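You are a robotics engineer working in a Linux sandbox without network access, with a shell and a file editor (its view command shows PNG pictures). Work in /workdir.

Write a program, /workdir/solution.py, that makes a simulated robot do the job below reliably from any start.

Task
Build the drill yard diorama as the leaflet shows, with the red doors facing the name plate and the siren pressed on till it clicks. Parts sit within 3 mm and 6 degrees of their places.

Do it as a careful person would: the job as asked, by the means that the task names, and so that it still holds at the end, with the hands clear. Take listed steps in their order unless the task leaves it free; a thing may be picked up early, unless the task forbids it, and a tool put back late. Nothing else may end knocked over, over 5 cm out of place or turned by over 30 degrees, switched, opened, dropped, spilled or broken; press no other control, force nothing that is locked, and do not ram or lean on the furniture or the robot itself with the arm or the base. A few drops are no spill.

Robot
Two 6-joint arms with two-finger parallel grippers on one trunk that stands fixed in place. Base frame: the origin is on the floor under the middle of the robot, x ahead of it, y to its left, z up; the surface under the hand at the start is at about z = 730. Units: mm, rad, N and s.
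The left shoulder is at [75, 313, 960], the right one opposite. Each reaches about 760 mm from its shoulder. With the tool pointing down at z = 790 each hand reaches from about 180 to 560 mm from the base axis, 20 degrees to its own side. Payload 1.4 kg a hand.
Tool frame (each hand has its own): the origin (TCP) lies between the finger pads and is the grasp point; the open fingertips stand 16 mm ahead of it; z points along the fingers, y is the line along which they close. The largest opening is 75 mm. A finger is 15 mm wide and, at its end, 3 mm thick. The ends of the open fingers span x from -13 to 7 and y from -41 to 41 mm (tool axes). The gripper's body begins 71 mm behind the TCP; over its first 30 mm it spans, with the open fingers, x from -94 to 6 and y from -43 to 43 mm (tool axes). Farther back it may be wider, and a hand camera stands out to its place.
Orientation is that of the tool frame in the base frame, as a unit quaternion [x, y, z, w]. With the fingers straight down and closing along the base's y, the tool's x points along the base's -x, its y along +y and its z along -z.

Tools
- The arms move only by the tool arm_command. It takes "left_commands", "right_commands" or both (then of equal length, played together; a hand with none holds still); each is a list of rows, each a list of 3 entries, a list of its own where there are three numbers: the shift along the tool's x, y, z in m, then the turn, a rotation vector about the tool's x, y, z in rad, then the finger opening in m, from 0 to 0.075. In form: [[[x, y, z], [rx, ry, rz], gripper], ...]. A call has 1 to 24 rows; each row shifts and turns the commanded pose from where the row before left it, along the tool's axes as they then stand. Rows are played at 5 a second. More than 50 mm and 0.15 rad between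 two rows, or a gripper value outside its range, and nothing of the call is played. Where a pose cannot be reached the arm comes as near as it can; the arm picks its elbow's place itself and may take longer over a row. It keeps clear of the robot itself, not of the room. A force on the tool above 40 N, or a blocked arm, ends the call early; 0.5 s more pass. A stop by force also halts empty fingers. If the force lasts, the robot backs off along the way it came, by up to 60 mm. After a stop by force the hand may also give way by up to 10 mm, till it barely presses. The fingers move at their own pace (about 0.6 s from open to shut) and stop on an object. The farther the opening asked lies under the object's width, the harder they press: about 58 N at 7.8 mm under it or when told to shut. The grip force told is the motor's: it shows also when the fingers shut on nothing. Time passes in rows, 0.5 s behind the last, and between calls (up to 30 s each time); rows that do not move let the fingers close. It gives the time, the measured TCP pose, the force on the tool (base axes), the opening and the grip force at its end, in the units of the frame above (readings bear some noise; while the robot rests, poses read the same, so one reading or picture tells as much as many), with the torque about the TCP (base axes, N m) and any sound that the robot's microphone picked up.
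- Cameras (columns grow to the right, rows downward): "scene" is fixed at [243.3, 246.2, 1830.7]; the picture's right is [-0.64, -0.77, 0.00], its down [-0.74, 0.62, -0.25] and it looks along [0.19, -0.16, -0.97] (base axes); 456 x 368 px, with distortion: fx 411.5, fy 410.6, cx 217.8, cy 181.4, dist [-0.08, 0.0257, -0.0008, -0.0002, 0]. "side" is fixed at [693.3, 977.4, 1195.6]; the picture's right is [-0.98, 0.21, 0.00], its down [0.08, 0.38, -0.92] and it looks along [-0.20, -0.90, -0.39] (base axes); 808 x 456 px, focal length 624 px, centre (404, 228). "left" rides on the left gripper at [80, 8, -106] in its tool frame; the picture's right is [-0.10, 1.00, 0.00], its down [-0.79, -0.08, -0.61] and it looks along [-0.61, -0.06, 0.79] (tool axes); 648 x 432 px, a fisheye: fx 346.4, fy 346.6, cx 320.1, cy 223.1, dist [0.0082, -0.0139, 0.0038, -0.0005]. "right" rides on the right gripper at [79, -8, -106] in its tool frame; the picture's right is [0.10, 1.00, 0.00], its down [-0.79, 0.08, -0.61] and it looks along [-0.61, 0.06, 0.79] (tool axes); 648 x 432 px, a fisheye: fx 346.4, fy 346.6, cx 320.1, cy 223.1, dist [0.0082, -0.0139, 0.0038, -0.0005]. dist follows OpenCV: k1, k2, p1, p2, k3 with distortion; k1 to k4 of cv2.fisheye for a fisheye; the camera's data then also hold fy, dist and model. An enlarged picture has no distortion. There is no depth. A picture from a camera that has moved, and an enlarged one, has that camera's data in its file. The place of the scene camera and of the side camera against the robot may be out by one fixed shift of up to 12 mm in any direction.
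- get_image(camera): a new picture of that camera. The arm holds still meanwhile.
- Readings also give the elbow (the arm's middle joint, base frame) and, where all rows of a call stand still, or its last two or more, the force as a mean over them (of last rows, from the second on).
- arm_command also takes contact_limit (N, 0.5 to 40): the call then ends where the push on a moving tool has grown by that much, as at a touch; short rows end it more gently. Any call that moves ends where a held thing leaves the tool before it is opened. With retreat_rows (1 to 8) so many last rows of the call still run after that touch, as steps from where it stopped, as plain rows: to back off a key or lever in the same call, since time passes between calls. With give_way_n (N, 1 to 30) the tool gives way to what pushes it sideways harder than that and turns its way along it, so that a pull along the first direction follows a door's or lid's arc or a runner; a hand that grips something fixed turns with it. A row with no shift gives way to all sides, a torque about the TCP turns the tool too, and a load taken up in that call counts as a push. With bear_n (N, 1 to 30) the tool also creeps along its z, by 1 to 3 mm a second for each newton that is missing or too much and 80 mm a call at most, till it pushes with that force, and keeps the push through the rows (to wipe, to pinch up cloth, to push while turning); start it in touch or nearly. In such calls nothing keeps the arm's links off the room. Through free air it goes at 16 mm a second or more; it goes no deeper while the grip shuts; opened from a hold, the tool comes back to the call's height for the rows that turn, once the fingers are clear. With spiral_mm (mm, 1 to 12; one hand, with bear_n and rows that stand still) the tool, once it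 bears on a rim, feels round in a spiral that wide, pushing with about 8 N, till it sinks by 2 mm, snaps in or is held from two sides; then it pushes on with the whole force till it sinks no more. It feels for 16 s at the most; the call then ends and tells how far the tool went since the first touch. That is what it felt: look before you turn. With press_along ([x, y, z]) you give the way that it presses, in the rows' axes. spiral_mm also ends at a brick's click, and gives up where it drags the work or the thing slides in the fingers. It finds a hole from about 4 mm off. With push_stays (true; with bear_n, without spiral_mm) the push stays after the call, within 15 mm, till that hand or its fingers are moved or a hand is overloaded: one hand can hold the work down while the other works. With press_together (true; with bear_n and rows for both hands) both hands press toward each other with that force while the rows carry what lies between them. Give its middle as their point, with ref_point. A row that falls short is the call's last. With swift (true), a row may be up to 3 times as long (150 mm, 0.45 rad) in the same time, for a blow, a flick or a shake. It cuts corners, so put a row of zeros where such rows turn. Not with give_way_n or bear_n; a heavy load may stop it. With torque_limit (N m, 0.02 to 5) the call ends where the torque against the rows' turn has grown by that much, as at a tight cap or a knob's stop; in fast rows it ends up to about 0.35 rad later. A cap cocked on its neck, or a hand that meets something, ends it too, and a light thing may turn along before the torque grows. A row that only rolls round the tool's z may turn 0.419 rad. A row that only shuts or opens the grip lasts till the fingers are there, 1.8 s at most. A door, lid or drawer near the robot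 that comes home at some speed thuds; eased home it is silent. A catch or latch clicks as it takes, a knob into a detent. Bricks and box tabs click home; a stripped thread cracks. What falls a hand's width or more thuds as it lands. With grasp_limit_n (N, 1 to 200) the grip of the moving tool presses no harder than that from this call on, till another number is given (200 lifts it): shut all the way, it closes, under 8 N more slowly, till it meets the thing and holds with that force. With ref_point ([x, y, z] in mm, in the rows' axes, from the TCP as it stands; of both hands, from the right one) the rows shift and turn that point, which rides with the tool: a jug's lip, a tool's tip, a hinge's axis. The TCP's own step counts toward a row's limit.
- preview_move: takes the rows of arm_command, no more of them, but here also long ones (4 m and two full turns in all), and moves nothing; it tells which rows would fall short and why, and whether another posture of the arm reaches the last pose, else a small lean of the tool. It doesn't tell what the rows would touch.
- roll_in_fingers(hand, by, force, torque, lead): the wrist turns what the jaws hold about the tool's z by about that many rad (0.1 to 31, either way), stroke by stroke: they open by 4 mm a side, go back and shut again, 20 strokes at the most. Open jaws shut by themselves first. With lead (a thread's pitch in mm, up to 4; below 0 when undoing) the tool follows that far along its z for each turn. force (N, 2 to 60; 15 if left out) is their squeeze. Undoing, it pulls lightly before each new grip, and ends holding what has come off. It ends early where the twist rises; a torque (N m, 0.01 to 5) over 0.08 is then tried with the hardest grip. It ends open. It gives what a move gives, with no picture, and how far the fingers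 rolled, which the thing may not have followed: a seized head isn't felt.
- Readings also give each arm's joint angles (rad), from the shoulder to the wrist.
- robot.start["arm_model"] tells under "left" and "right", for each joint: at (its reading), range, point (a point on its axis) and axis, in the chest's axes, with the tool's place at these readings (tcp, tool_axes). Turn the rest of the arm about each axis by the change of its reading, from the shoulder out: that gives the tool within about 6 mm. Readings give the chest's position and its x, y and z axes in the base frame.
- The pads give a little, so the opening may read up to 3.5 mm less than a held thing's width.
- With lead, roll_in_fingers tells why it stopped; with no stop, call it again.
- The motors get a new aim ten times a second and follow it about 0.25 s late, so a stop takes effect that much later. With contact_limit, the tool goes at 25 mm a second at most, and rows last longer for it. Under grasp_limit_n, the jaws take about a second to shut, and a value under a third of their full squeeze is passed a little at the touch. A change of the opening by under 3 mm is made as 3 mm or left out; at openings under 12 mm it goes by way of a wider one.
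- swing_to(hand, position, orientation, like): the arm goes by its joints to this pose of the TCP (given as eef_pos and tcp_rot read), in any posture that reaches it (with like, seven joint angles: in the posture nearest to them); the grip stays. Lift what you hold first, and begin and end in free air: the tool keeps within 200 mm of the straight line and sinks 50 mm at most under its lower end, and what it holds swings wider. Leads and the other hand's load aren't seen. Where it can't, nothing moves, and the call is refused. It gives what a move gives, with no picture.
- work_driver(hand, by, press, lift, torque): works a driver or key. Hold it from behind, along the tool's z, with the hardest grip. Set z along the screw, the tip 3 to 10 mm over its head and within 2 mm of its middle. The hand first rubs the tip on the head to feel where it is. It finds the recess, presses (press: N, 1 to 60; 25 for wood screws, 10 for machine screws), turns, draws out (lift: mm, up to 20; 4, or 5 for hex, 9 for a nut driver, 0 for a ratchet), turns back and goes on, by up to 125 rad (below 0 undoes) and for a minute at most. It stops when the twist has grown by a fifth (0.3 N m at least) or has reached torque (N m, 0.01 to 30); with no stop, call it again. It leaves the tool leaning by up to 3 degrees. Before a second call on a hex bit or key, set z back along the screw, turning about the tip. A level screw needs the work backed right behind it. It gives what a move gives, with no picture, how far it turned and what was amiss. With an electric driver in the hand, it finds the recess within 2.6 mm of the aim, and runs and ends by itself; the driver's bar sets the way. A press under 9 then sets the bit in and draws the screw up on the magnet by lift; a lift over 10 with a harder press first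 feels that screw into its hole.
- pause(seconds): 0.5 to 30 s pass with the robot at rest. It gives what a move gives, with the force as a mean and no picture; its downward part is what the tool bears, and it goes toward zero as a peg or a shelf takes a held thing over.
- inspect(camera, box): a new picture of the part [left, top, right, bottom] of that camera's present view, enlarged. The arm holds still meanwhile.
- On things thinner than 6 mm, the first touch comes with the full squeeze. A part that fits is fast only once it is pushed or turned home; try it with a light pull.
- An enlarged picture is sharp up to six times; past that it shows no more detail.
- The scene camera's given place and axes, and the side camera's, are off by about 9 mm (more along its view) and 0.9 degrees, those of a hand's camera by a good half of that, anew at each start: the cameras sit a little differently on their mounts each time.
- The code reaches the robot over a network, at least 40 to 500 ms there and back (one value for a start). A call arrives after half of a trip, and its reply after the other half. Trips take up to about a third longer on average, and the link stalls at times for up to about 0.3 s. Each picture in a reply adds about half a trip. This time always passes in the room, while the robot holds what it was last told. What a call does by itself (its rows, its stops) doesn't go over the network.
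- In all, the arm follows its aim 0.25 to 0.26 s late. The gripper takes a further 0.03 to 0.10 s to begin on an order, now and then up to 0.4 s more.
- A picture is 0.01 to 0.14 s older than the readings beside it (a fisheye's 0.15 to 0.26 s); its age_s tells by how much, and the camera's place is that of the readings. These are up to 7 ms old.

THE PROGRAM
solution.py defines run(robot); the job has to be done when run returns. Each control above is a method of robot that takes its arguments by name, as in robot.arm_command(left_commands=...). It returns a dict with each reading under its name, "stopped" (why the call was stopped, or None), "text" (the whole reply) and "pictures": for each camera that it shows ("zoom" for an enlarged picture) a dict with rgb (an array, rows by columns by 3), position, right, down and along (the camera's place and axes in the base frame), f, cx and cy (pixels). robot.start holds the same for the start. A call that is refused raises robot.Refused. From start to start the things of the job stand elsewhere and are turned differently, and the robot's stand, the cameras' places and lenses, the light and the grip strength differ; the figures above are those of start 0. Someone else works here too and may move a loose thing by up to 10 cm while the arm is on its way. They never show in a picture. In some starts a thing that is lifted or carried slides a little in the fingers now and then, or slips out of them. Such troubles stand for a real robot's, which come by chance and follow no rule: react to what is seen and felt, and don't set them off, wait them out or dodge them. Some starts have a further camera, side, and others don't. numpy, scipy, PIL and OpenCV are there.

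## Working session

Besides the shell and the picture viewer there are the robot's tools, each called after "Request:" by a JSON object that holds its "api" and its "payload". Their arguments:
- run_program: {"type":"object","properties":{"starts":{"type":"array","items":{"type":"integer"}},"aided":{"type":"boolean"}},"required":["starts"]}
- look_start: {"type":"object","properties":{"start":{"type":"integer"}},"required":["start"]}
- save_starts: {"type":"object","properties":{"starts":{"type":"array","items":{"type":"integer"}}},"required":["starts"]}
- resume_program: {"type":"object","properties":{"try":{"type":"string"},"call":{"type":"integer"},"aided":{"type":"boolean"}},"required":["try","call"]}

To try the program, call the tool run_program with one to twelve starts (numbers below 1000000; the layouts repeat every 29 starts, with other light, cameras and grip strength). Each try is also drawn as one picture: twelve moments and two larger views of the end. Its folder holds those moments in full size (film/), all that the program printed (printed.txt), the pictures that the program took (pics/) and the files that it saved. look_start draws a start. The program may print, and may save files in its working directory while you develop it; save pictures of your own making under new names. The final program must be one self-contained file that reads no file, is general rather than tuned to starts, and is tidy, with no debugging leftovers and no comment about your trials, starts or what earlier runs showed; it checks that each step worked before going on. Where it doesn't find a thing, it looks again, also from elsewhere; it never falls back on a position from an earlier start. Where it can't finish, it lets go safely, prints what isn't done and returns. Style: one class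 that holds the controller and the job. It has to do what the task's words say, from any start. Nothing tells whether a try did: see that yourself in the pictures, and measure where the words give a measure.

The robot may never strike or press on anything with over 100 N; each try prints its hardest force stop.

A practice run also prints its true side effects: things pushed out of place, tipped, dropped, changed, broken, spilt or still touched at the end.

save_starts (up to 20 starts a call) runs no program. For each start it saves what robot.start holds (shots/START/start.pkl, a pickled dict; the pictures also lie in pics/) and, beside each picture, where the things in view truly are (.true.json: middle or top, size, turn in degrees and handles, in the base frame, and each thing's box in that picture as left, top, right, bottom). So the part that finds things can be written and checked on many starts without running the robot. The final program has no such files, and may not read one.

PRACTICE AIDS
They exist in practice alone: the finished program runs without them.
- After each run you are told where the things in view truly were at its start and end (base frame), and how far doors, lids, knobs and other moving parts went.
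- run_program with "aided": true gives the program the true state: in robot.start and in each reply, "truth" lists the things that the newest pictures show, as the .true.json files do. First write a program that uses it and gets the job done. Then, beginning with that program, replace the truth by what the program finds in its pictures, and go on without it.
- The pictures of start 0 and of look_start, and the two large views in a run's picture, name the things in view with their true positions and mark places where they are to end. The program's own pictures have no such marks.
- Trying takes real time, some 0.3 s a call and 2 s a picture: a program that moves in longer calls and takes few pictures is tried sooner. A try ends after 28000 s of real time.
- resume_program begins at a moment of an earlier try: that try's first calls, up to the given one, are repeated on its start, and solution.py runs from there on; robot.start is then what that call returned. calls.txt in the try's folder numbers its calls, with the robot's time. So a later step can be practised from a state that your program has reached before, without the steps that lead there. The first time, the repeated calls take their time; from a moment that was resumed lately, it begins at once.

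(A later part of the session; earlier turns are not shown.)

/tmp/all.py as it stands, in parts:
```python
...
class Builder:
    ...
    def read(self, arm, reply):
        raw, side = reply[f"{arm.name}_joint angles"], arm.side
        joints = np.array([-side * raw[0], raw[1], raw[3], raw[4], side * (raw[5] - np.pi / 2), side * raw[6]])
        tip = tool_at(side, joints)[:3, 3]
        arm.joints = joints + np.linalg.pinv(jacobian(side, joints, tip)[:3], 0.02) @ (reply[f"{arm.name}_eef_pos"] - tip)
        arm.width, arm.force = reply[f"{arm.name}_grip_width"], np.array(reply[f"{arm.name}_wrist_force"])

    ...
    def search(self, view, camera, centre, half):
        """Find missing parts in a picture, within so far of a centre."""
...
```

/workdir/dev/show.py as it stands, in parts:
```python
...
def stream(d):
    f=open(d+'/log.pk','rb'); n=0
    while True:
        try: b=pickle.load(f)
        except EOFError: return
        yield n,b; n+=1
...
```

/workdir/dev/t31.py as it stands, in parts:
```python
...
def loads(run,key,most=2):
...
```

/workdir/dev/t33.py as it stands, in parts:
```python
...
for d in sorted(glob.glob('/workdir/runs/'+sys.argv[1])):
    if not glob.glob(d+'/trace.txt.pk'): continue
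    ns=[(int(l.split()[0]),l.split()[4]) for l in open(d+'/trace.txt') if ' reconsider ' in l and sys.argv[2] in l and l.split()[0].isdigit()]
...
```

View /tmp/s.png

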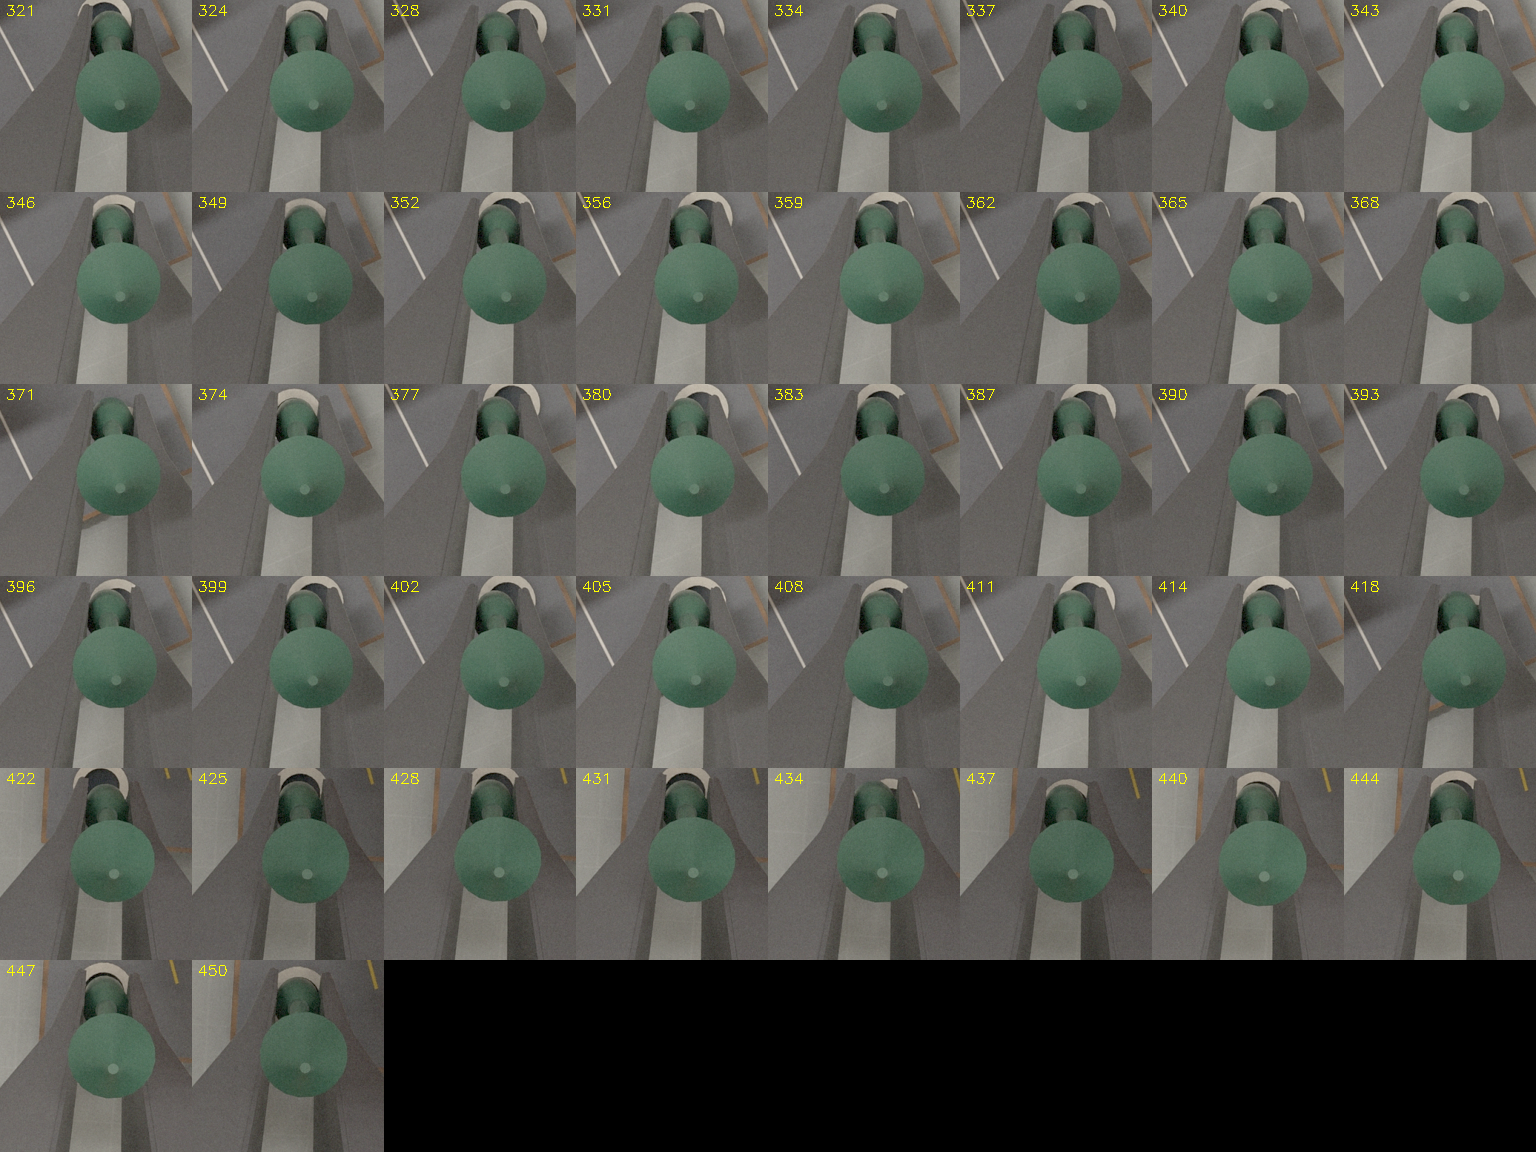

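```bash
cd /workdir; cat > dev/lows.py <<'E'
"""lows.py PART RUN... : one line per lowering"""
import sys,re,glob
part=sys.argv[1]
for run in sys.argv[2:]:
    L=open(run+'/trace.txt').read().split('\n'); cur=None; out=[]; last=''; axis=''
    for i,l in enumerate(L):
        w=l.split()
        if len(w)<3: continue
        if w[2]=='pick': cur=' '.join(w[3:3+(len(w)-3)//2])
        if not cur or part not in cur: continue
        if w[2]=='load': axis=re.search(r'axis (\[.*?\])',l).group(1)
        if w[2]=='miss': last=re.search(r'miss (\[.*?\])',l).group(1)
        if w[2]=='aim': na=0
        if w[2]=='load' and 'na' in dir(): na+=1
        if w[2]=='lower':
            s='%s %s %s n%d ax%s hover%s ->'%(run[5:],w[0],w[3][0],na,axis,last); ind=len(l)-len(l[9:].lstrip())
            for m in L[i+1:]:
                v=m.split()
                if len(v)<3: continue
                if len(m)-len(m[9:].lstrip())<=ind: s+=' '+v[2]; break
                if v[2]=='misfit': s+=' '+re.search(r'misfit (\[.*?\])',m).group(1)
                if v[2]=='press': s+=' press'
            print(re.sub(r' +',' ',s).replace('[ ','['))
E
python3 dev/lows.py post runs/02[124]_start*
```

```text
021_start0 461 r n3 ax[-75 0 -66] hover[0.3 0.5 0.6] -> [-0.1 0.1 8.9] [-0.3 0.3 4.7] [-0.3 0.4 2. ] release
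021_start0 497 l n3 ax[25 -1 -97] hover[-0.1 -0.2 -0.2] -> [0. 0.5 12. ] [0. 1.2 0.8] release
021_start0 528 l n3 ax[24 -1 -97] hover[0.2 -0.4 0.8] -> [0.2 0.8 11.8] [0.3 0.9 0.6] release
021_start0 559 l n3 ax[22 0 -97] hover[0.5 0.2 0.1] -> [-0.2 0.2 12.2] [-0.3 1.5 0.6] release
021_start0 585 l n1 ax[21 -1 -98] hover[0.1 -0.2 -0.4] -> [0.2 0.5 12. ] [0.1 1.2 0.8] release
021_start0 613 l n2 ax[23 0 -97] hover[-0.3 0.3 0.7] -> [1. -0.4 11.8] [1.1 -0.3 11.5] [1. -0.4 11.6] aim
021_start0 628 l n2 ax[23 0 -97] hover[-0.1 -0.7 0.5] -> [0.3 0.9 11.3] [0.2 0.9 0.3] release
021_start0 666 r n4 ax[-37 0 -93] hover[-0.6 0.1 -1. ] -> [0.2 -0.4 11.1] [1.6 1.2 13. ] aim
021_start0 678 r n2 ax[-38 0 -92] hover[0.5 0.4 1.8] -> [-0. 0.1 11.7] [0.2 -0.4 -0.1] release
021_start1 325 r n5 ax[61 -1 -79] hover[-0.5 -0.8 -1.5] -> [0.2 0.7 12.8] [0.2 0.5 0.6] release
021_start1 355 r n2 ax[30 0 -95] hover[-0.7 -1.3 -1.7] -> [-0.2 -0.4 8.3] [0.2 0.2 -0. ] release
021_start1 384 r n2 ax[27 -1 -96] hover[-0.1 -0.8 -0.4] -> [-0.4 -0.5 8.7] [-0.6 -0.5 0.2] release
021_start1 412 r n2 ax[28 -1 -96] hover[-0.7 -0.6 -0.8] -> [-0.2 -0.6 10. ] [0.3 -0.8 -0.3] release
021_start1 439 r n2 ax[28 1 -96] hover[-0.3 -0.2 0.7] -> [0.8 1.2 13.1] [3.6 1.2 13.1] aim
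021_start1 448 r n1 ax[28 1 -96] hover[-0.3 0.8 0.6] -> [0.2 -0.5 11.6] [0.2 0.2 0.2] release
021_start13 311 r n3 ax[50 0 -87] hover[0.3 -0.3 0.2] -> [0.3 1.8 12.5] aim
021_start13 335 r n7 ax[50 0 -87] hover[-1.2 -3.4 -3.3] -> [1. 2.8 13.5] aim
021_start13 347 r n3 ax[50 0 -87] hover[0.1 0.7 -0.1] -> [0.7 0.9 11.2] [0.5 1. 0.8] release
021_start13 429 r n4 ax[-76 -1 -65] hover[-0.8 -0.2 -0.3] -> [0.4 0.3 11.3] [0.7 1.9 2.7] aim
021_start13 441 r n2 ax[-81 0 -59] hover[-0. 0.8 0.2] -> [0.4 0.4 11.9] [0.1 0.4 2.1] release
021_start13 469 r n2 ax[26 -1 -96] hover[0.7 -0.2 1. ] -> [-0.2 -0.4 7.4] [-0.2 -0.4 -1. ] release
021_start13 506 r n5 ax[27 0 -96] hover[-0.1 0.5 0.2] -> [-0.1 -0.7 8.4] [0.5 -0.2 0.3] release
021_start20 312 r n2 ax[71 -1 -71] hover[0.2 -0.7 -0.2] -> [-0.2 0.2 9.1] [0.2 0.4 1.5] release
021_start20 339 r n1 ax[27 7 -96] hover[0.1 -0.4 -0.5] -> [-0.8 -0.2 10. ] [-0.2 0.2 0.2] release
021_start21 323 r n3 ax[-62 1 -78] hover[-0.5 -0.1 -0.5] -> [-0. 0.1 11.9] [-0. 0.2 12.5] [-0.1 0.7 10.2] aim
021_start21 338 r n2 ax[-66 2 -75] hover[0.6 0.7 1.7] -> [-0.1 1. 12.1] [1.4 3.9 13.2] aim
021_start21 356 r n4 ax[-68 2 -74] hover[0.4 -0.3 -0.9] -> [0. -0. 11.7] [-0.1 0.4 1.4] release
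021_start21 397 l n6 ax[26 0 -97] hover[0.7 -0.7 0.4] -> [-0.1 0.1 8.8] [0.4 0. -1.1] release
021_start21 429 r n2 ax[28 -2 -96] hover[-0.9 -0.4 -0.9] -> [1.3 0.5 10.2] [0.2 0.2 -0.8] release
021_start21 466 l n4 ax[25 0 -97] hover[-0.1 -0.5 1.8] -> [0.4 -0.2 11.1] [0.2 -0.5 1.9] release
021_start3 529 r n4 ax[-83 0 -56] hover[0.6 0.9 2.6] -> [-0. 0.1 14. ] [-0.2 0.3 1.4] release
021_start3 562 l n3 ax[26 0 -96] hover[-0.1 -0.8 0.3] -> [0.3 0.4 10.1] [0.1 0.3 -0.1] release
021_start3 590 r n1 ax[27 0 -96] hover[-0.2 0.6 -0.4] -> [0.3 -0.4 10.7] [0.5 0.3 0.5] release
022_start10 385 r n2 ax[61 2 -79] hover[-0.6 -0. -0.5] -> [1.2 -1.4 13.4] aim
022_start10 394 r n2 ax[60 1 -80] hover[0.1 1.1 2.4] -> [0.6 1.1 13.8] [4.6 4.4 13.4] aim
022_start10 412 r n4 ax[59 0 -81] hover[-0.1 -1.4 -2.2] -> [0.4 0.3 12.3] [1.6 1.2 1.4] release
022_start10 445 r n3 ax[29 -1 -96] hover[-0.3 -0.2 -0.3] -> [-0.2 -0.5 8.3] [0.8 0.1 0. ] release
022_start11 327 r n3 ax[59 0 -81] hover[0.2 -0.8 -1.1] -> [-0.7 -0.3 11.3] [1.5 0.1 10.5] [-0. 0.2 -0.1] release
022_start11 369 r n5 ax[29 -1 -96] hover[-0.4 0.9 0.3] -> [0.8 -0.8 11.1] [0.4 0.1 -0.3] release
022_start15 290 r n3 ax[51 0 -86] hover[-0.2 -0.7 0.1] -> [0.7 0.8 9.9] [1. 1.2 0.1] release
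022_start15 316 r n1 ax[30 0 -96] hover[-0.1 -0.3 -0.6] -> [0.1 -0.2 11.3] [0.9 0.5 -0.8] release
022_start16 263 l n3 ax[-62 0 -79] hover[-0.2 0. -0.5] -> [0.1 0.1 12.6] [0.4 0.6 1.3] release
022_start16 297 r n3 ax[28 0 -96] hover[-1. -0.8 -1.5] -> [-0.2 -0.7 9.3] [0.5 -0.2 0.7] release
022_start2 267 r n6 ax[60 -1 -80] hover[-0.1 -1.2 -1.2] -> [0.9 1.9 10.8] aim
022_start2 285 r n5 ax[60 0 -80] hover[-0.4 0.2 1.5] -> [0.9 1.4 15.6] aim
022_start2 300 r n4 ax[60 0 -80] hover[0.5 -0. 1.9] -> [0.4 -0.5 11.9] [1.6 -0.8 1.3] release
022_start2 335 r n4 ax[28 0 -96] hover[0.1 -0.3 -0.2] -> [-0.2 -0.6 9.5] [0.3 0.4 0.3] release
022_start5 329 r n2 ax[71 -1 -71] hover[0.6 -0.5 0.2] -> [-0.4 0.3 12. ] [0.8 0.6 1.3] release
022_start5 356 r n1 ax[30 1 -96] hover[-0.7 -0.2 -0.3] -> [0.4 -0.7 8.7] [0.3 0.4 0.7] release
022_start6 286 r n2 ax[-72 1 -69] hover[0.4 -0.5 -0.1] -> [-0.1 0.3 12. ] [-0.1 0.2 7.7] [-0. 0. 1.7] release
022_start6 319 r n2 ax[28 1 -96] hover[0.9 0.2 1.6] -> [0.1 -0.1 11.1] [0.1 0.2 0.3] release
022_start7 386 r n2 ax[-68 0 -73] hover[0.6 0.2 1.2] -> [-0.2 0.7 12.2] [0.1 0.4 1.8] release
022_start7 418 r n3 ax[27 0 -96] hover[0.7 0.5 2.8] -> [0.2 0.2 11. ] [0.3 -0.8 -1. ] release
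024_start120 341 r n3 ax[70 0 -72] hover[0.4 0.8 2.1] -> [1.2 -0.3 11.6] [0.2 0.1 0.3] release
024_start120 387 r n7 ax[27 1 -96] hover[1.4 1.4 0.4] -> [-0.5 -0.6 8.3] [-0.6 -0.6 0.2] release
024_start125 324 r n2 ax[61 -1 -79] hover[0.1 -0.3 -0. ] -> [-0.8 -1.5 9.5] [-0.9 -0.5 1. ] release
024_start125 351 r n1 ax[27 0 -96] hover[0.2 -0.9 -0.8] -> [-0.1 -0.3 8.6] [0.1 0.1 -0.5] release
024_start128 291 r n7 ax[61 -1 -79] hover[-1.3 -2.8 -3.7] -> [1.2 0.9 10.6] [0.7 -1.1 1.5] release
024_start128 323 r n2 ax[28 0 -96] hover[-0.7 -1.4 -2.8] -> [-0.5 0.1 11.4] [0.7 0.1 0.1] release
024_start139 238 r n2 ax[50 0 -87] hover[0.5 0.1 0.7] -> [0.6 0.3 10.5] [0.3 -0.1 0.9] release
024_start139 271 r n3 ax[26 0 -96] hover[-0.6 -0.4 -0.9] -> [-0.2 -0.3 10.7] [0.1 0.1 -0.9] release
```

```bash
cd /workdir; grep -E "^ *(31[4-9]|32[0-9]|33[0-5]) .*miss" runs/021_start13/trace.txt | cut -c1-150; echo; grep -E "^ *(26[6-9]|2[78][0-9]|29[0-1]) .*miss" runs/024_start128/trace.txt | cut -c1-150; echo;  grep -E "^ *(36[2-9]|3[78][0-9]) .*miss" runs/024_start120/trace.txt | cut -c1-150; ls dev
```

```text
317   401      miss [-0.7 -2.1  0.8] [-0.1  0.1  0. ] 5.5 step [ 0 -3  0 12  0 -4]
320   403      miss [-0.2 -1.2  0.7] [-0.2 -0.   0. ] 3.3 step [ 0  0  0  7  0 -5]
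323   406      miss [-0.4  0.2  1.9] [-0.4  0.4  0. ] 2.1 step [ 0 -5  0  5  3  0]
326   408      miss [-0.2  1.9  3.3] [-0.4  0.6  0. ] 2.6 step [ 0 -7  0  0  5  0]
329   410      miss [-0.1  1.8  2.9] [-0.5  0.6  0. ] 2.4 step [ 0 -6  0  0  4  5]
332   412      miss [ 0.   0.7 -3.4] [-0.2  0.1  0. ] 4.7 step [ 0  8  0 -9  0  5]
335   414      miss [-1.2 -3.4 -3.3] [-0.8  0.4  0. ] 5.2 step [ 0  5  0 12  0  0]

273   369      miss [-1.7  2.5  0.3] [ 0.4  0.3 -0. ] 6.3 step [ 0 -5  0  0 17  0]
276   371      miss [ 0.9 -0.4  4.1] [-1.  -1.2  0. ] 4.9 step [ 0 -7  0  8 -7  9]
279   373      miss [ 0.5 -1.5  2.4] [-0.9 -1.   0. ] 5.4 step [ 0 -4  0 10 -7  6]
282   375      miss [0.9 3.7 0.9] [ 1.4 -1.  -0. ] 7.4 step [  0   0   0 -18   3  -4]
285   377      miss [-0.4 -1.2  1.3] [-0.7 -0.7  0. ] 4.0 step [ 0 -4  0 10  0  0]
288   379      miss [-1.  -2.8 -4.1] [-1.1 -0.6  0. ] 3.7 step [0 7 0 8 0 0]
291   382      miss [-1.3 -2.8 -3.7] [-1.2 -0.5  0. ] 4.0 step [ 0  6  0 10  0  6]

369   685      miss [-2.7 -3.7 -2.6] [-0.3  0.3  0. ] 7.2 step [ 0  6  0 12  0 -4]
372   688      miss [-1.6 -2.7 -2.5] [-0.1 -0.1  0. ] 4.3 step [ 0  6  0  7 -2  0]
375   692      miss [-0.9 -1.7 -1.9] [ 0.2 -0.4 -0. ] 2.5 step [  0   4   0   0   0 -20]
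378   695      miss [1.1 0.7 0.4] [ 0.5 -0.7 -0. ] 2.6 step [ 0  0  0 -5 -2  0]
381   698      miss [-0.7 -0.9  0.4] [ 0.3 -0.3 -0. ] 3.0 step [0 0 0 5 0 0]
384   701      miss [1.3 1.1 0.2] [ 0.7 -1.  -0. ] 3.5 step [ 0  0  0 -7  0 -6]
387   705      miss [1.4 1.4 0.4] [ 0.7 -0.8 -0. ] 3.8 step [ 0  0  0 -7  0 -4]
F.json
P.json
__pycache__
bias.py
e1.py
e2.py
e3.py
e4.py
ed.py
events.py
final.py
fing.py
geo.pkl
geo.py
good_023.py
inhand.py
jresp.py
kin.py
lib.py
lows.py
mont.py
opt.py
ov.py
ov.sh
ovtest.py
par.py
plantest.py
plot.py
rec.py
replay.py
sheet.py
show.py
slides.py
st.py
t1.py
t10.py
t11.py
t12.py
t13.py
t14.py
t15.py
t16.py
t17.py
t18.py
t19.py
t2.py
t20.py
t21.py
t22.py
t23.py
t24.py
t25.py
t26.py
t27.py
t3.py
t30.py
t31.py
t32.py
t33.py
t34.py
t35.py
t4.py
t41.py
t42.py
t5.py
t6.py
t7.py
t8.py
t9.py
tail_body.py
tail_collect.py
tail_dev.py
trace.py
tru.py
tt.py
vtest.py
```

```bash
cd /workdir; cat > dev/drops.py <<'E'
import sys,re,glob
for run in sys.argv[1:]:
    try: L=open(run+'/trace.txt').read().split('\n')
    except: continue
    for i,l in enumerate(L):
        if '!!' in l and 'left the tool' in l:
            name=next((m for m in L[i::-1][:6] if ' lose ' in m),'').split('lose')[-1].strip()
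            f=next((m for m in L[i:i+80] if ' found ' in m),'')
            print(run[5:],l.split()[0],name,'row',re.search(r'row (\d+)',l).group(1),'|',f.split()[:1],f.split('found')[-1][:90])
E
python3 dev/drops.py runs/0[12]*_start*; echo; grep -c "left the tool" runs/02*/printed.txt | awk -F: '{n++; s+=$2; if($2>0)k++} END{print n,k,s}'; sed -n 1,60p dev/plantest.py
```

```text
016_start12 150  row 2 | ['157']  ('roof', [383, 35, 754], 1.0)
016_start9 208  row 2 | ['258']  ('storey', [538, 247, 760], -0.95)
016_start9 247  row 2 | ['258']  ('storey', [538, 247, 760], -0.95)
017_start9 285 lantern post row 11 | ['289']  ('lantern post', [379, -155, 734], -0.02)
018_start4 124 roof row 4 | ['129']  ('roof', [406, -109, 748], 1.0)
018_start9 35 water butt row 13 | ['39']  ('water butt', [484, -45, 745], 0.14)
019_start0 133 pump house row 19 | ['137']  ('pump house', [499, 161, 783], 1.0)
019_start9 68 pump house row 6 | ['72']  ('pump house', [655, -145, 758], 1.0)
021_start0 209 pump house row 6 | ['213']  ('pump house', [698, 176, 767], 0.99)
021_start0 366 roof deck row 6 | ['370']  ('roof deck', [455, 515, 749], 0.97)
021_start13 368 lantern post row 24 | ['372']  ('lantern post', [373, -186, 739], -0.0)
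021_start13 399 lantern post row 17 | ['403']  ('lantern post', [383, -156, 739], 0.0)
022_start10 177 roof deck row 5 | ['181']  ('roof deck', [365, 377, 750], 1.0)
022_start5 34 water butt row 7 | ['38']  ('water butt', [421, -333, 751], 0.02)
022_start7 36 water butt row 4 | ['40']  ('water butt', [454, -316, 751], 1.0)
022_start7 182 window storey row 6 | ['186']  ('storey', [627, 399, 765], 1.0)
022_start7 345 lantern post row 4 | ['359']  ('lantern post', [524, -263, 789], 0.95)

32 9 15
exec(open('/workdir/dev/lib.py').read())
class Fake:
    def __init__(s,k): s.start=tru.start(k)
def setup(k):
    b=Builder(Fake(k)); W=world(tru.truth(k)); z=spread(1,1)
    B=W[-1][1]; b.move_node(b.board,B,z); b.table.known=True
    b.move_node(b.base,[T for s,T in W if s is BASE][0],z,b.board)
    b.move_node(b.leaflet,B@LEAFLET_SITE,z,b.board)
    have=[(s,T) for s,T in W if s.width]
    if sum(s is POST for s,T in have)<2: have=[(s,T) for s,T in have if s is not POST]+[(POST,B@shift(*x,9)) for x in HOLDER_SITES]
    for p,st in zip(b.parts,b.steps):
        i=next((i for i,(s,T) in enumerate(have) if s is st.sort),None)
        if i is None: print('  no truth',st.sort.name); continue
        p.sort,T=have.pop(i); b.move_node(p,T,z,b.board)
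    for a in b.arms: a.joints=np.array(PARKED[a.name],float)
    return b
def chain(b,p,st):
    msg=''
    for n in range(7):
        try:
            if not p.known: raise RuntimeError('?')
            plan=b.plan_pick(p,st,[]); T=b.where(p)
            if not plan:
                t0=time.time(); arm,tools,push=b.plan_shove(p,st); tw=twist_between(T,push.place)
                msg+=' <%s %dmm tilt%d z%d: %d,%d,%dd %ds>'%(arm.name[0],push.length,np.arccos(-tools[1][2,2])/DEG,at(tools[1],(0,0,15))[2],*tw[:2],tw[5]/DEG,time.time()-t0); b.move_node(p,push.place,spread(1,1),b.board); continue
            arm,take,hold=plan
            c1=b.costs_at(arm,p,T[None],take[None])[0,0,0]
            p.parent=arm; p.T=inv(hold); arm.load=p; arm.step=st
            t=b.plan_put(arm,[]); U=b.over(t,0)
            c2=b.costs_at(arm,p,U[None],hold[None])[0,0,0]
            msg+=' %s%s%.0f,%.0f'%(arm.name[0].upper(),'*'*(not np.allclose(take,hold)),c1,c2)+('e%.1f'%joints_for(arm.side,U@hold)[2] if joints_for(arm.side,U@hold)[2]<.8 else '')+('(%d,%d)'%(np.arccos(-(T@take)[2,2])/DEG,np.arccos(-(U@hold)[2,2])/DEG) if abs(T[2,2])<.5 else '')
            arm.load=None; b.move_node(p,U,spread(1,1),t.bearer)
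            if misfit(p.sort,U,b.seat(st))[0]<1: return msg
        except RuntimeError as e: msg+=' '+str(e)[:14]; break
    b.move_node(p,b.seat(st),spread(1,1),b.bearer(st)); p.sort=st.sort
    for a in b.arms: a.load=None
    return msg+' FAIL'
if __name__=='__main__':
  drop=sys.argv[1]=='drop'
  for k in map(int,sys.argv[1+drop:]):
    b=setup(k); msg=''; t0=time.time(); rng=np.random.default_rng(k)
    for p,st in zip(b.parts,b.steps):
        msg+=' |'+st.sort.name.split()[-1][:4]
        if drop and p.known:
            a,c=b.where(p)[:3,3],b.seat(st)[:3,3]
            for _ in range(200):
                i=rng.integers(len(p.sort.rests)); r=p.sort.rests[i]; q=b.level_at(a+(c-a)*rng.random()+rng.normal(size=3)*40)
                T=shift(q)@spin(Z,rng.random()*6.3)@shift(-at(r,p.sort.middle)*(1,1,0))@r
                if gap_to(b.obstacles(p),at(T,p.sort.corners)[None]+Z*1.5)[0]>0.5: break
            b.move_node(p,T,spread(1,1),b.board); msg+='[%d %d,%d,%d]'%(i,*q)
        m=chain(b,p,st)
        msg=msg+m if not drop or 'FAIL' in m or '<' in m else msg[:msg.rindex('[')]+'%d:%d'%(i,m.count(',')) if p.known else msg
        st.part=p
    print(k,msg,'%.0fs'%(time.time()-t0),flush=True)
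```

```bash
cd /workdir; python3 dev/lows.py siren runs/02[124]_start* | cut -c1-170; cat dev/rec.py
```

```text
021_start0 419 l n5 ax[-28 -1 -96] hover[0.8 -0. -0.8] -> [-0.1 0.2 3.5] press release
021_start1 276 l n5 ax[-13 1 -99] hover[-0.6 0.2 0.2] -> [-0.1 -0.1 3.1] press release
021_start13 274 l n3 ax[-15 0 -99] hover[-0.1 0.2 0.3] -> [-0. 0.3 4.5] press release
021_start20 256 l n2 ax[-25 -2 -97] hover[0.5 0.5 0.3] -> [-0.4 -0.6 6.8] [-0.4 -0.6 6.9] [-0.4 -0.6 6.8] aim
021_start20 274 l n3 ax[-26 -2 -97] hover[0.5 0.2 0.4] -> [-0.1 -0.2 2.9] press release
021_start21 247 r n1 ax[0 0 -100] hover[1.6 1.4 -0.4] -> [0.9 0.3 3.8] [1. 0.2 3.9] [0.8 0.5 3.8] release
021_start21 282 l n2 ax[-28 -1 -96] hover[0.7 -0.1 0.2] -> [-0.3 -0.3 8.1] [0.1 0.1 2.8] press release
021_start3 490 l n6 ax[-38 2 -93] hover[-0.5 0.1 -0.9] -> [0.1 -0.1 4.3] press release
022_start10 225 l n2 ax[-49 1 -87] hover[0.1 0.1 -0.6] -> [0.3 -0.1 9.7] [0.4 -0.1 10.3] [0.3 -0.1 10.1] aim
022_start10 240 l n2 ax[-49 1 -87] hover[0.5 -0.7 1.3] -> [-0.2 0.1 9.9] [-0.2 0.1 10. ] [0.2 -0.1 10.4] aim
022_start10 258 l n3 ax[-51 1 -86] hover[-0.1 0.6 -0.1] -> [0.4 -0.1 10.3] [0.8 -0.2 10.8] [0.8 -0.2 10.9] aim
022_start10 276 l n3 ax[-50 1 -87] hover[0.2 -0.2 -0.2] -> [0.1 -0. 11.1] [0.4 -0.1 11.3] [0.4 -0.1 11.2] aim
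022_start10 291 l n2 ax[-51 1 -86] hover[0.5 0.3 1.4] -> [0.1 -0. 10.6] [0. -0. 10.7] [0.2 -0. 10.7] !!
022_start10 311 l n2 ax[-52 1 -85] hover[-0.3 0.2 -0.8] -> [0.3 -0.4 9.8] [0.3 -0.4 10. ] [0.4 -0.4 9.8] aim
022_start10 329 l n3 ax[-53 1 -85] hover[-0.2 -0.1 1. ] -> [0.2 -0.2 9.8] [0.3 -0.3 9.8] [0.2 -0.2 9.8] aim
022_start10 344 l n2 ax[-53 1 -85] hover[0.2 0.3 1. ] -> [-0. 0. 4.8] [0.5 -0.5 3.3] press release
022_start11 260 l n2 ax[-40 -2 -92] hover[-2.2 1. -0.6] -> [1.8 0. -1. ] release
022_start11 287 l n2 ax[-26 -1 -96] hover[-0. -0.1 -1.6] -> [-1. 0. 7.4] [0. -0. 2.6] press release
022_start15 216 l n2 ax[-28 -2 -96] hover[0.5 0.5 1.3] -> [-0.1 -0.8 10.2] [-0.1 -0.9 9.9] [-0.1 -0.9 9.8] aim
022_start15 237 l n4 ax[-27 -2 -96] hover[0.3 0.1 -1.4] -> [-0.1 -0.4 10.1] [-0.1 -0.4 10.2] [-0.1 -0.4 10.3] aim
022_start15 249 l n1 ax[-28 -2 -96] hover[0.5 -0.1 -0.7] -> [-0. -0.2 3.6] press release
022_start16 224 l n3 ax[-1 -1 -100] hover[0.2 -0.4 0.8] -> [-0. 0. 3.5] press release
022_start2 215 l n4 ax[-13 -1 -99] hover[0.2 0.3 0.5] -> [-0.2 -0.2 6.7] [0.3 0.2 3. ] press release
022_start5 290 l n4 ax[-48 0 -88] hover[-0.3 -0.7 -0.2] -> [0.2 -0. 3.1] press release
022_start6 228 l n2 ax[-25 0 -97] hover[0.7 -0.5 0.3] -> [-0.3 -0.3 6.5] [-0.1 -0.1 6.8] [0. 0. 7.] aim
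022_start6 249 l n4 ax[-25 1 -97] hover[-0.2 0.5 -0.4] -> [-0.1 -0.1 2.8] press release
022_start7 267 l n7 ax[-38 0 -93] hover[2.7 -1. 3.4] -> [-2. -1. 6.2] aim
022_start7 282 l n4 ax[-36 0 -93] hover[0. -0.1 2.1] -> [-0.7 -0.3 7.3] [-0.2 -0.1 7.5] [-0. -0. 7.6] aim
022_start7 300 l n3 ax[-36 0 -93] hover[0.1 0.3 1.7] -> [1.8 0.5 9.9] aim
022_start7 318 l n5 ax[-37 0 -93] hover[0.6 -0.3 0.7] -> [-0.4 -0.2 2.5] press release
024_start120 265 l n1 ax[92 4 40] hover[1.5 0. 0.6] -> [-2.3 0.5 -1.9] release
024_start120 299 l n3 ax[-67 0 -74] hover[-0. 0.1 -0.9] -> [-0.1 0.1 3.6] press release
024_start125 277 l n4 ax[-14 -1 -99] hover[0.7 -0.2 0.7] -> [-0.2 -0.1 10.9] [0.1 0.2 6.1] [0. 0.2 3.1] press release
024_start128 241 l n3 ax[-41 0 -91] hover[0.8 -0.4 1.5] -> [-0.6 0.1 3.7] press release
024_start139 200 l n1 ax[-8 -7 -99] hover[-0.2 0.5 0.7] -> [0.3 -0.4 5.7] [0.4 -0.6 2.8] press release
"""Recording proxy and replay for development."""
import pickle, time, numpy as np, zlib
class Cap(BaseException): pass
class Rec:
    Cap=Cap
    def __init__(s,robot,sim=1200,real=4000):
        s.r=robot; s.start=robot.start; s.Refused=robot.Refused; s.f=open('log.pk','wb'); s.n=0; s.time=0; s.truth={}; s.put(('start',None,robot.start))
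        s.sim=sim+s.time; s.real=time.time()+real
    def put(s,x):
        pickle.dump(zlib.compress(pickle.dumps(x),1),s.f); s.f.flush()
        s.time=x[2].get('time',s.time); s.last=x[2]
    def __getattr__(s,name):
        def call(**k):
            if s.time>s.sim or time.time()>s.real: raise Cap('cap')
            r=getattr(s.r,name)(**k); s.n+=1; s.put((name,k,r)); return r
        return call
def load(d):
    f=open(d+'/log.pk','rb'); L=[]
    while True:
        try: L.append(pickle.loads(zlib.decompress(pickle.load(f))))
        except EOFError: return L
```

```bash
cd /workdir; cat dev/inhand.py | head -30; cat > /tmp/t.py <<'E'
exec(open('/workdir/dev/st.py').read())
for run,a,b in (('022_start10',222,352),('022_start15',214,256),('021_start20',254,280),('022_start6',226,254),('022_start7',280,322)):
    o=[]; last=None
    for n,x in stream('runs/'+run):
        if n<a: continue
        if n>b: break
        name,k,r=pickle.loads(zlib.decompress(x))
        if name!='inspect': continue
        t={t['name']:t for t in r.get('truth',[])}
        if 'model siren' in t and 'tower roof deck' in t:
            d=np.array(t['model siren']['centre'])-t['tower roof deck']['centre']-(0,0,18); o.append('%d:%d,%d,%d t%d'%(n,*d,t['model siren'].get('tilt',0)))
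    print(run,' '.join(o))
E
python3 /tmp/t.py
```

```text
"""inhand.py RUN name from to: believed and true middle of a load in the tool's frame."""
exec(open('/workdir/dev/lib.py').read())
exec('import zlib'+open('/workdir/dev/show.py').read().split("if __name__")[0].split('import zlib')[1])
d=glob.glob('/workdir/runs/'+sys.argv[1])[0]; S=studies(d); ns=[n for n in S if int(sys.argv[3])<=n<=int(sys.argv[4]) and S[n][5]]; C=calls(d,ns); B=None
for n in ns:
    tr=C[n][2].get('truth') or []; B=[t for t in tr if t['name']=='diorama base'] or B; th=S[n][4]; tool=S[n][5][0]
    if not B: continue
    M=[T for a,T in th if a=='base'][0]@shift(BASE.middle)@spin(Z,-B[0]['yaw']*DEG)@shift(-np.array(B[0]['centre']))
    a,T=min([(a,T) for a,T in th if sys.argv[2] in a],key=lambda x:norm((x[1]-tool)[:3,3])); k=KINDS[a]
    t=min([t for t in tr if NAMES.get(t['name']) is k],key=lambda t:norm(t['centre']-T[:3,3]),default=None)
    print(n,'w %.0f'%S[n][5][1],at(inv(tool)@T,k.middle).round(1),'axis',(inv(tool)@T)[:3,2],'tilt %.0f'%(np.arccos(T[2,2])/DEG),'| true',t and at(inv(tool)@M,t['centre']).round(1),t and t['tilt'])
022_start10 222:-1,-5,12 t2 225:-1,-3,8 t3 228:-1,-3,7 t3 231:-1,-3,6 t1 234:-1,-3,7 t2 237:-2,-2,7 t2 240:-2,-2,7 t2 243:-2,-3,7 t2 246:-1,-3,7 t2 249:-1,-3,6 t2 252:0,-6,10 t2 255:0,-4,9 t3 258:-1,-4,9 t3 261:-1,-4,7 t3 264:-1,-4,6 t1 267:0,-4,6 t1 270:1,-1,10 t3 273:-1,-3,8 t2 276:-1,-4,8 t2 279:-1,-5,7 t2 282:-1,-5,6 t2 285:-1,-5,6 t2 288:-1,-5,7 t3 291:-1,-4,7 t3 294:-1,-4,7 t3 297:-2,-4,7 t3 300:-2,-4,7 t3 305:0,-4,18 t4 308:1,-1,9 t2 311:2,1,10 t2 314:2,1,7 t2 317:2,1,6 t2 320:2,1,6 t2 323:1,1,8 t2 326:1,1,8 t2 329:2,1,8 t2 332:3,2,7 t2 335:3,2,7 t2 338:3,2,7 t2 341:3,1,9 t2 344:1,0,9 t3 347:1,0,3 t3 350:1,0,1 t2
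022_start15 216:2,-1,8 t1 219:1,-1,8 t1 222:2,-1,7 t2 225:2,-1,7 t2 228:-1,1,9 t1 231:2,0,10 t2 234:5,-2,10 t2 237:3,-1,10 t2 240:2,-1,7 t1 243:2,-1,7 t1 246:2,-1,7 t2 249:-1,0,11 t1 252:-1,0,3 t0
021_start20 256:-2,1,12 t1 259:-2,1,7 t1 262:-2,1,7 t1 265:-2,1,7 t1 268:0,2,12 t0 271:-1,2,12 t0 274:-2,1,12 t1 277:0,0,2 t1
022_start6 228:-1,1,12 t0 231:-2,1,7 t1 234:-2,1,6 t0 237:-1,1,6 t0 240:-2,2,12 t1 243:0,2,12 t0 246:0,-1,12 t1 249:0,0,12 t0 252:0,0,2 t2
022_start7 282:-1,1,9 t0 285:-2,1,7 t1 288:-2,1,6 t0 291:-2,1,6 t1 294:-4,3,9 t2 297:0,0,7 t1 300:0,-1,9 t0 303:2,-2,7 t1 306:0,-1,7 t1 309:-5,1,15 t2 312:2,-1,9 t1 315:-2,0,9 t2 318:0,-1,10 t1 321:0,-1,1 t2
```

```bash
cd /workdir; for p in storey house roof butt; do python3 dev/lows.py $p runs/02[124]_start* > /tmp/l_$p; echo $p $(wc -l < /tmp/l_$p) ; grep -v release /tmp/l_$p | cut -c1-150; done
```

```text
storey 60
021_start13 161 l n3 ax[-14 -3 -99] hover[-0.5 1. -0.6] -> [1.2 -1.2 9.8] [1.4 -1.4 9.7] [1.6 -1.4 9.7] aim
024_start120 141 l n1 ax[2 0 -100] hover[0.6 0.3 0.8] -> [0.7 -0.4 8.1] [0.8 -0.3 7.8] [0.7 -0.2 7.7] aim
024_start120 151 l n2 ax[2 0 -100] hover[-1.2 0.7 -0.9] -> [0.8 -0.5 8. ] [0.8 -0.3 7.8] [0.7 -0.2 7.8] aim
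024_start120 161 l n2 ax[2 0 -100] hover[0.2 0.2 -0.2] -> [-0.4 -0.2 7.7] [1. 0.2 6.9] [0.9 0.4 6.8] aim
024_start125 178 r n2 ax[-79 0 -61] hover[-0.1 -1.1 -0.3] -> [0.2 0.6 7.8] [0.8 2.2 6.9] [1.3 3.2 7.3] aim
024_start125 188 r n2 ax[-85 0 -53] hover[0.7 -1. -1.1] -> [-0.8 0.9 7.5] [0.9 1.9 6.8] [1. 2.8 7. ] aim
house 27
roof 52
021_start20 219 l n3 ax[-26 -1 -97] hover[0.3 -0.5 -0.9] -> [-0.5 0.8 7.3] [1.7 -0.6 5.5] [1.9 -0.6 5.1] aim
021_start3 405 l n1 ax[-26 -1 -97] hover[1.1 0.5 0.9] -> [-1.2 -0.5 6.3] [6.5 -0.9 4.1] aim
021_start3 415 l n3 ax[-18 0 -98] hover[1.2 -0.2 1.1] -> [-0.7 0. 6.2] [0.5 -0.1 2.9] [-0.5 0. 3.5] aim
024_start128 93 l n1 ax[29 -2 -96] hover[0.2 0.9 1.2] -> [0.7 -1.6 8.3] [1.5 -1.7 7.3] [1.6 -1.6 7. ] aim
024_start128 198 l n3 ax[1 0 -100] hover[0.7 -0.2 1.9] -> [-0.3 0.2 5.4] [1.1 0.4 5.2] [1.1 0.6 5.1] aim
butt 29
021_start0 65 r n7 ax[62 -5 -78] hover[-2. 0.7 -4.4] -> [4.3 -2.8 13.6] aim
021_start0 71 r n1 ax[63 -4 -78] hover[-0.4 -0. 0.6] -> [1.6 1.1 11.7] [3.1 1.2 11.5] aim
021_start0 98 r n7 ax[62 -6 -78] hover[0.3 2.7 0. ] -> [1.1 -1.3 12.3] [1.1 -1.6 12.2] [1.6 -1.4 12.4] aim
021_start0 116 r n3 ax[63 -3 -78] hover[-0.1 -0.8 0.8] -> [1.3 1.7 11. ] [3.2 1.8 11.2] aim
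021_start0 128 r n2 ax[63 -2 -78] hover[-1. -0.4 -0.6] -> [2.4 1.5 13. ] !!
021_start0 142 r n2 ax[62 -4 -78] hover[0.3 -0.2 0.2] -> [1.1 0.8 11.7] [1. 1.1 11.3] [1.3 0.8 11.2] aim
021_start0 157 r n2 ax[63 -4 -78] hover[0.2 -1.2 -0.8] -> [1. 2.4 11.8] [1. 2.6 11.6] aim
022_start15 45 r n1 ax[0 0 -100] hover[-0.9 -1.1 -0.8] -> [0.8 0.8 9.4] [0.9 0.8 9.3] [0.9 0.9 9.4] aim
```

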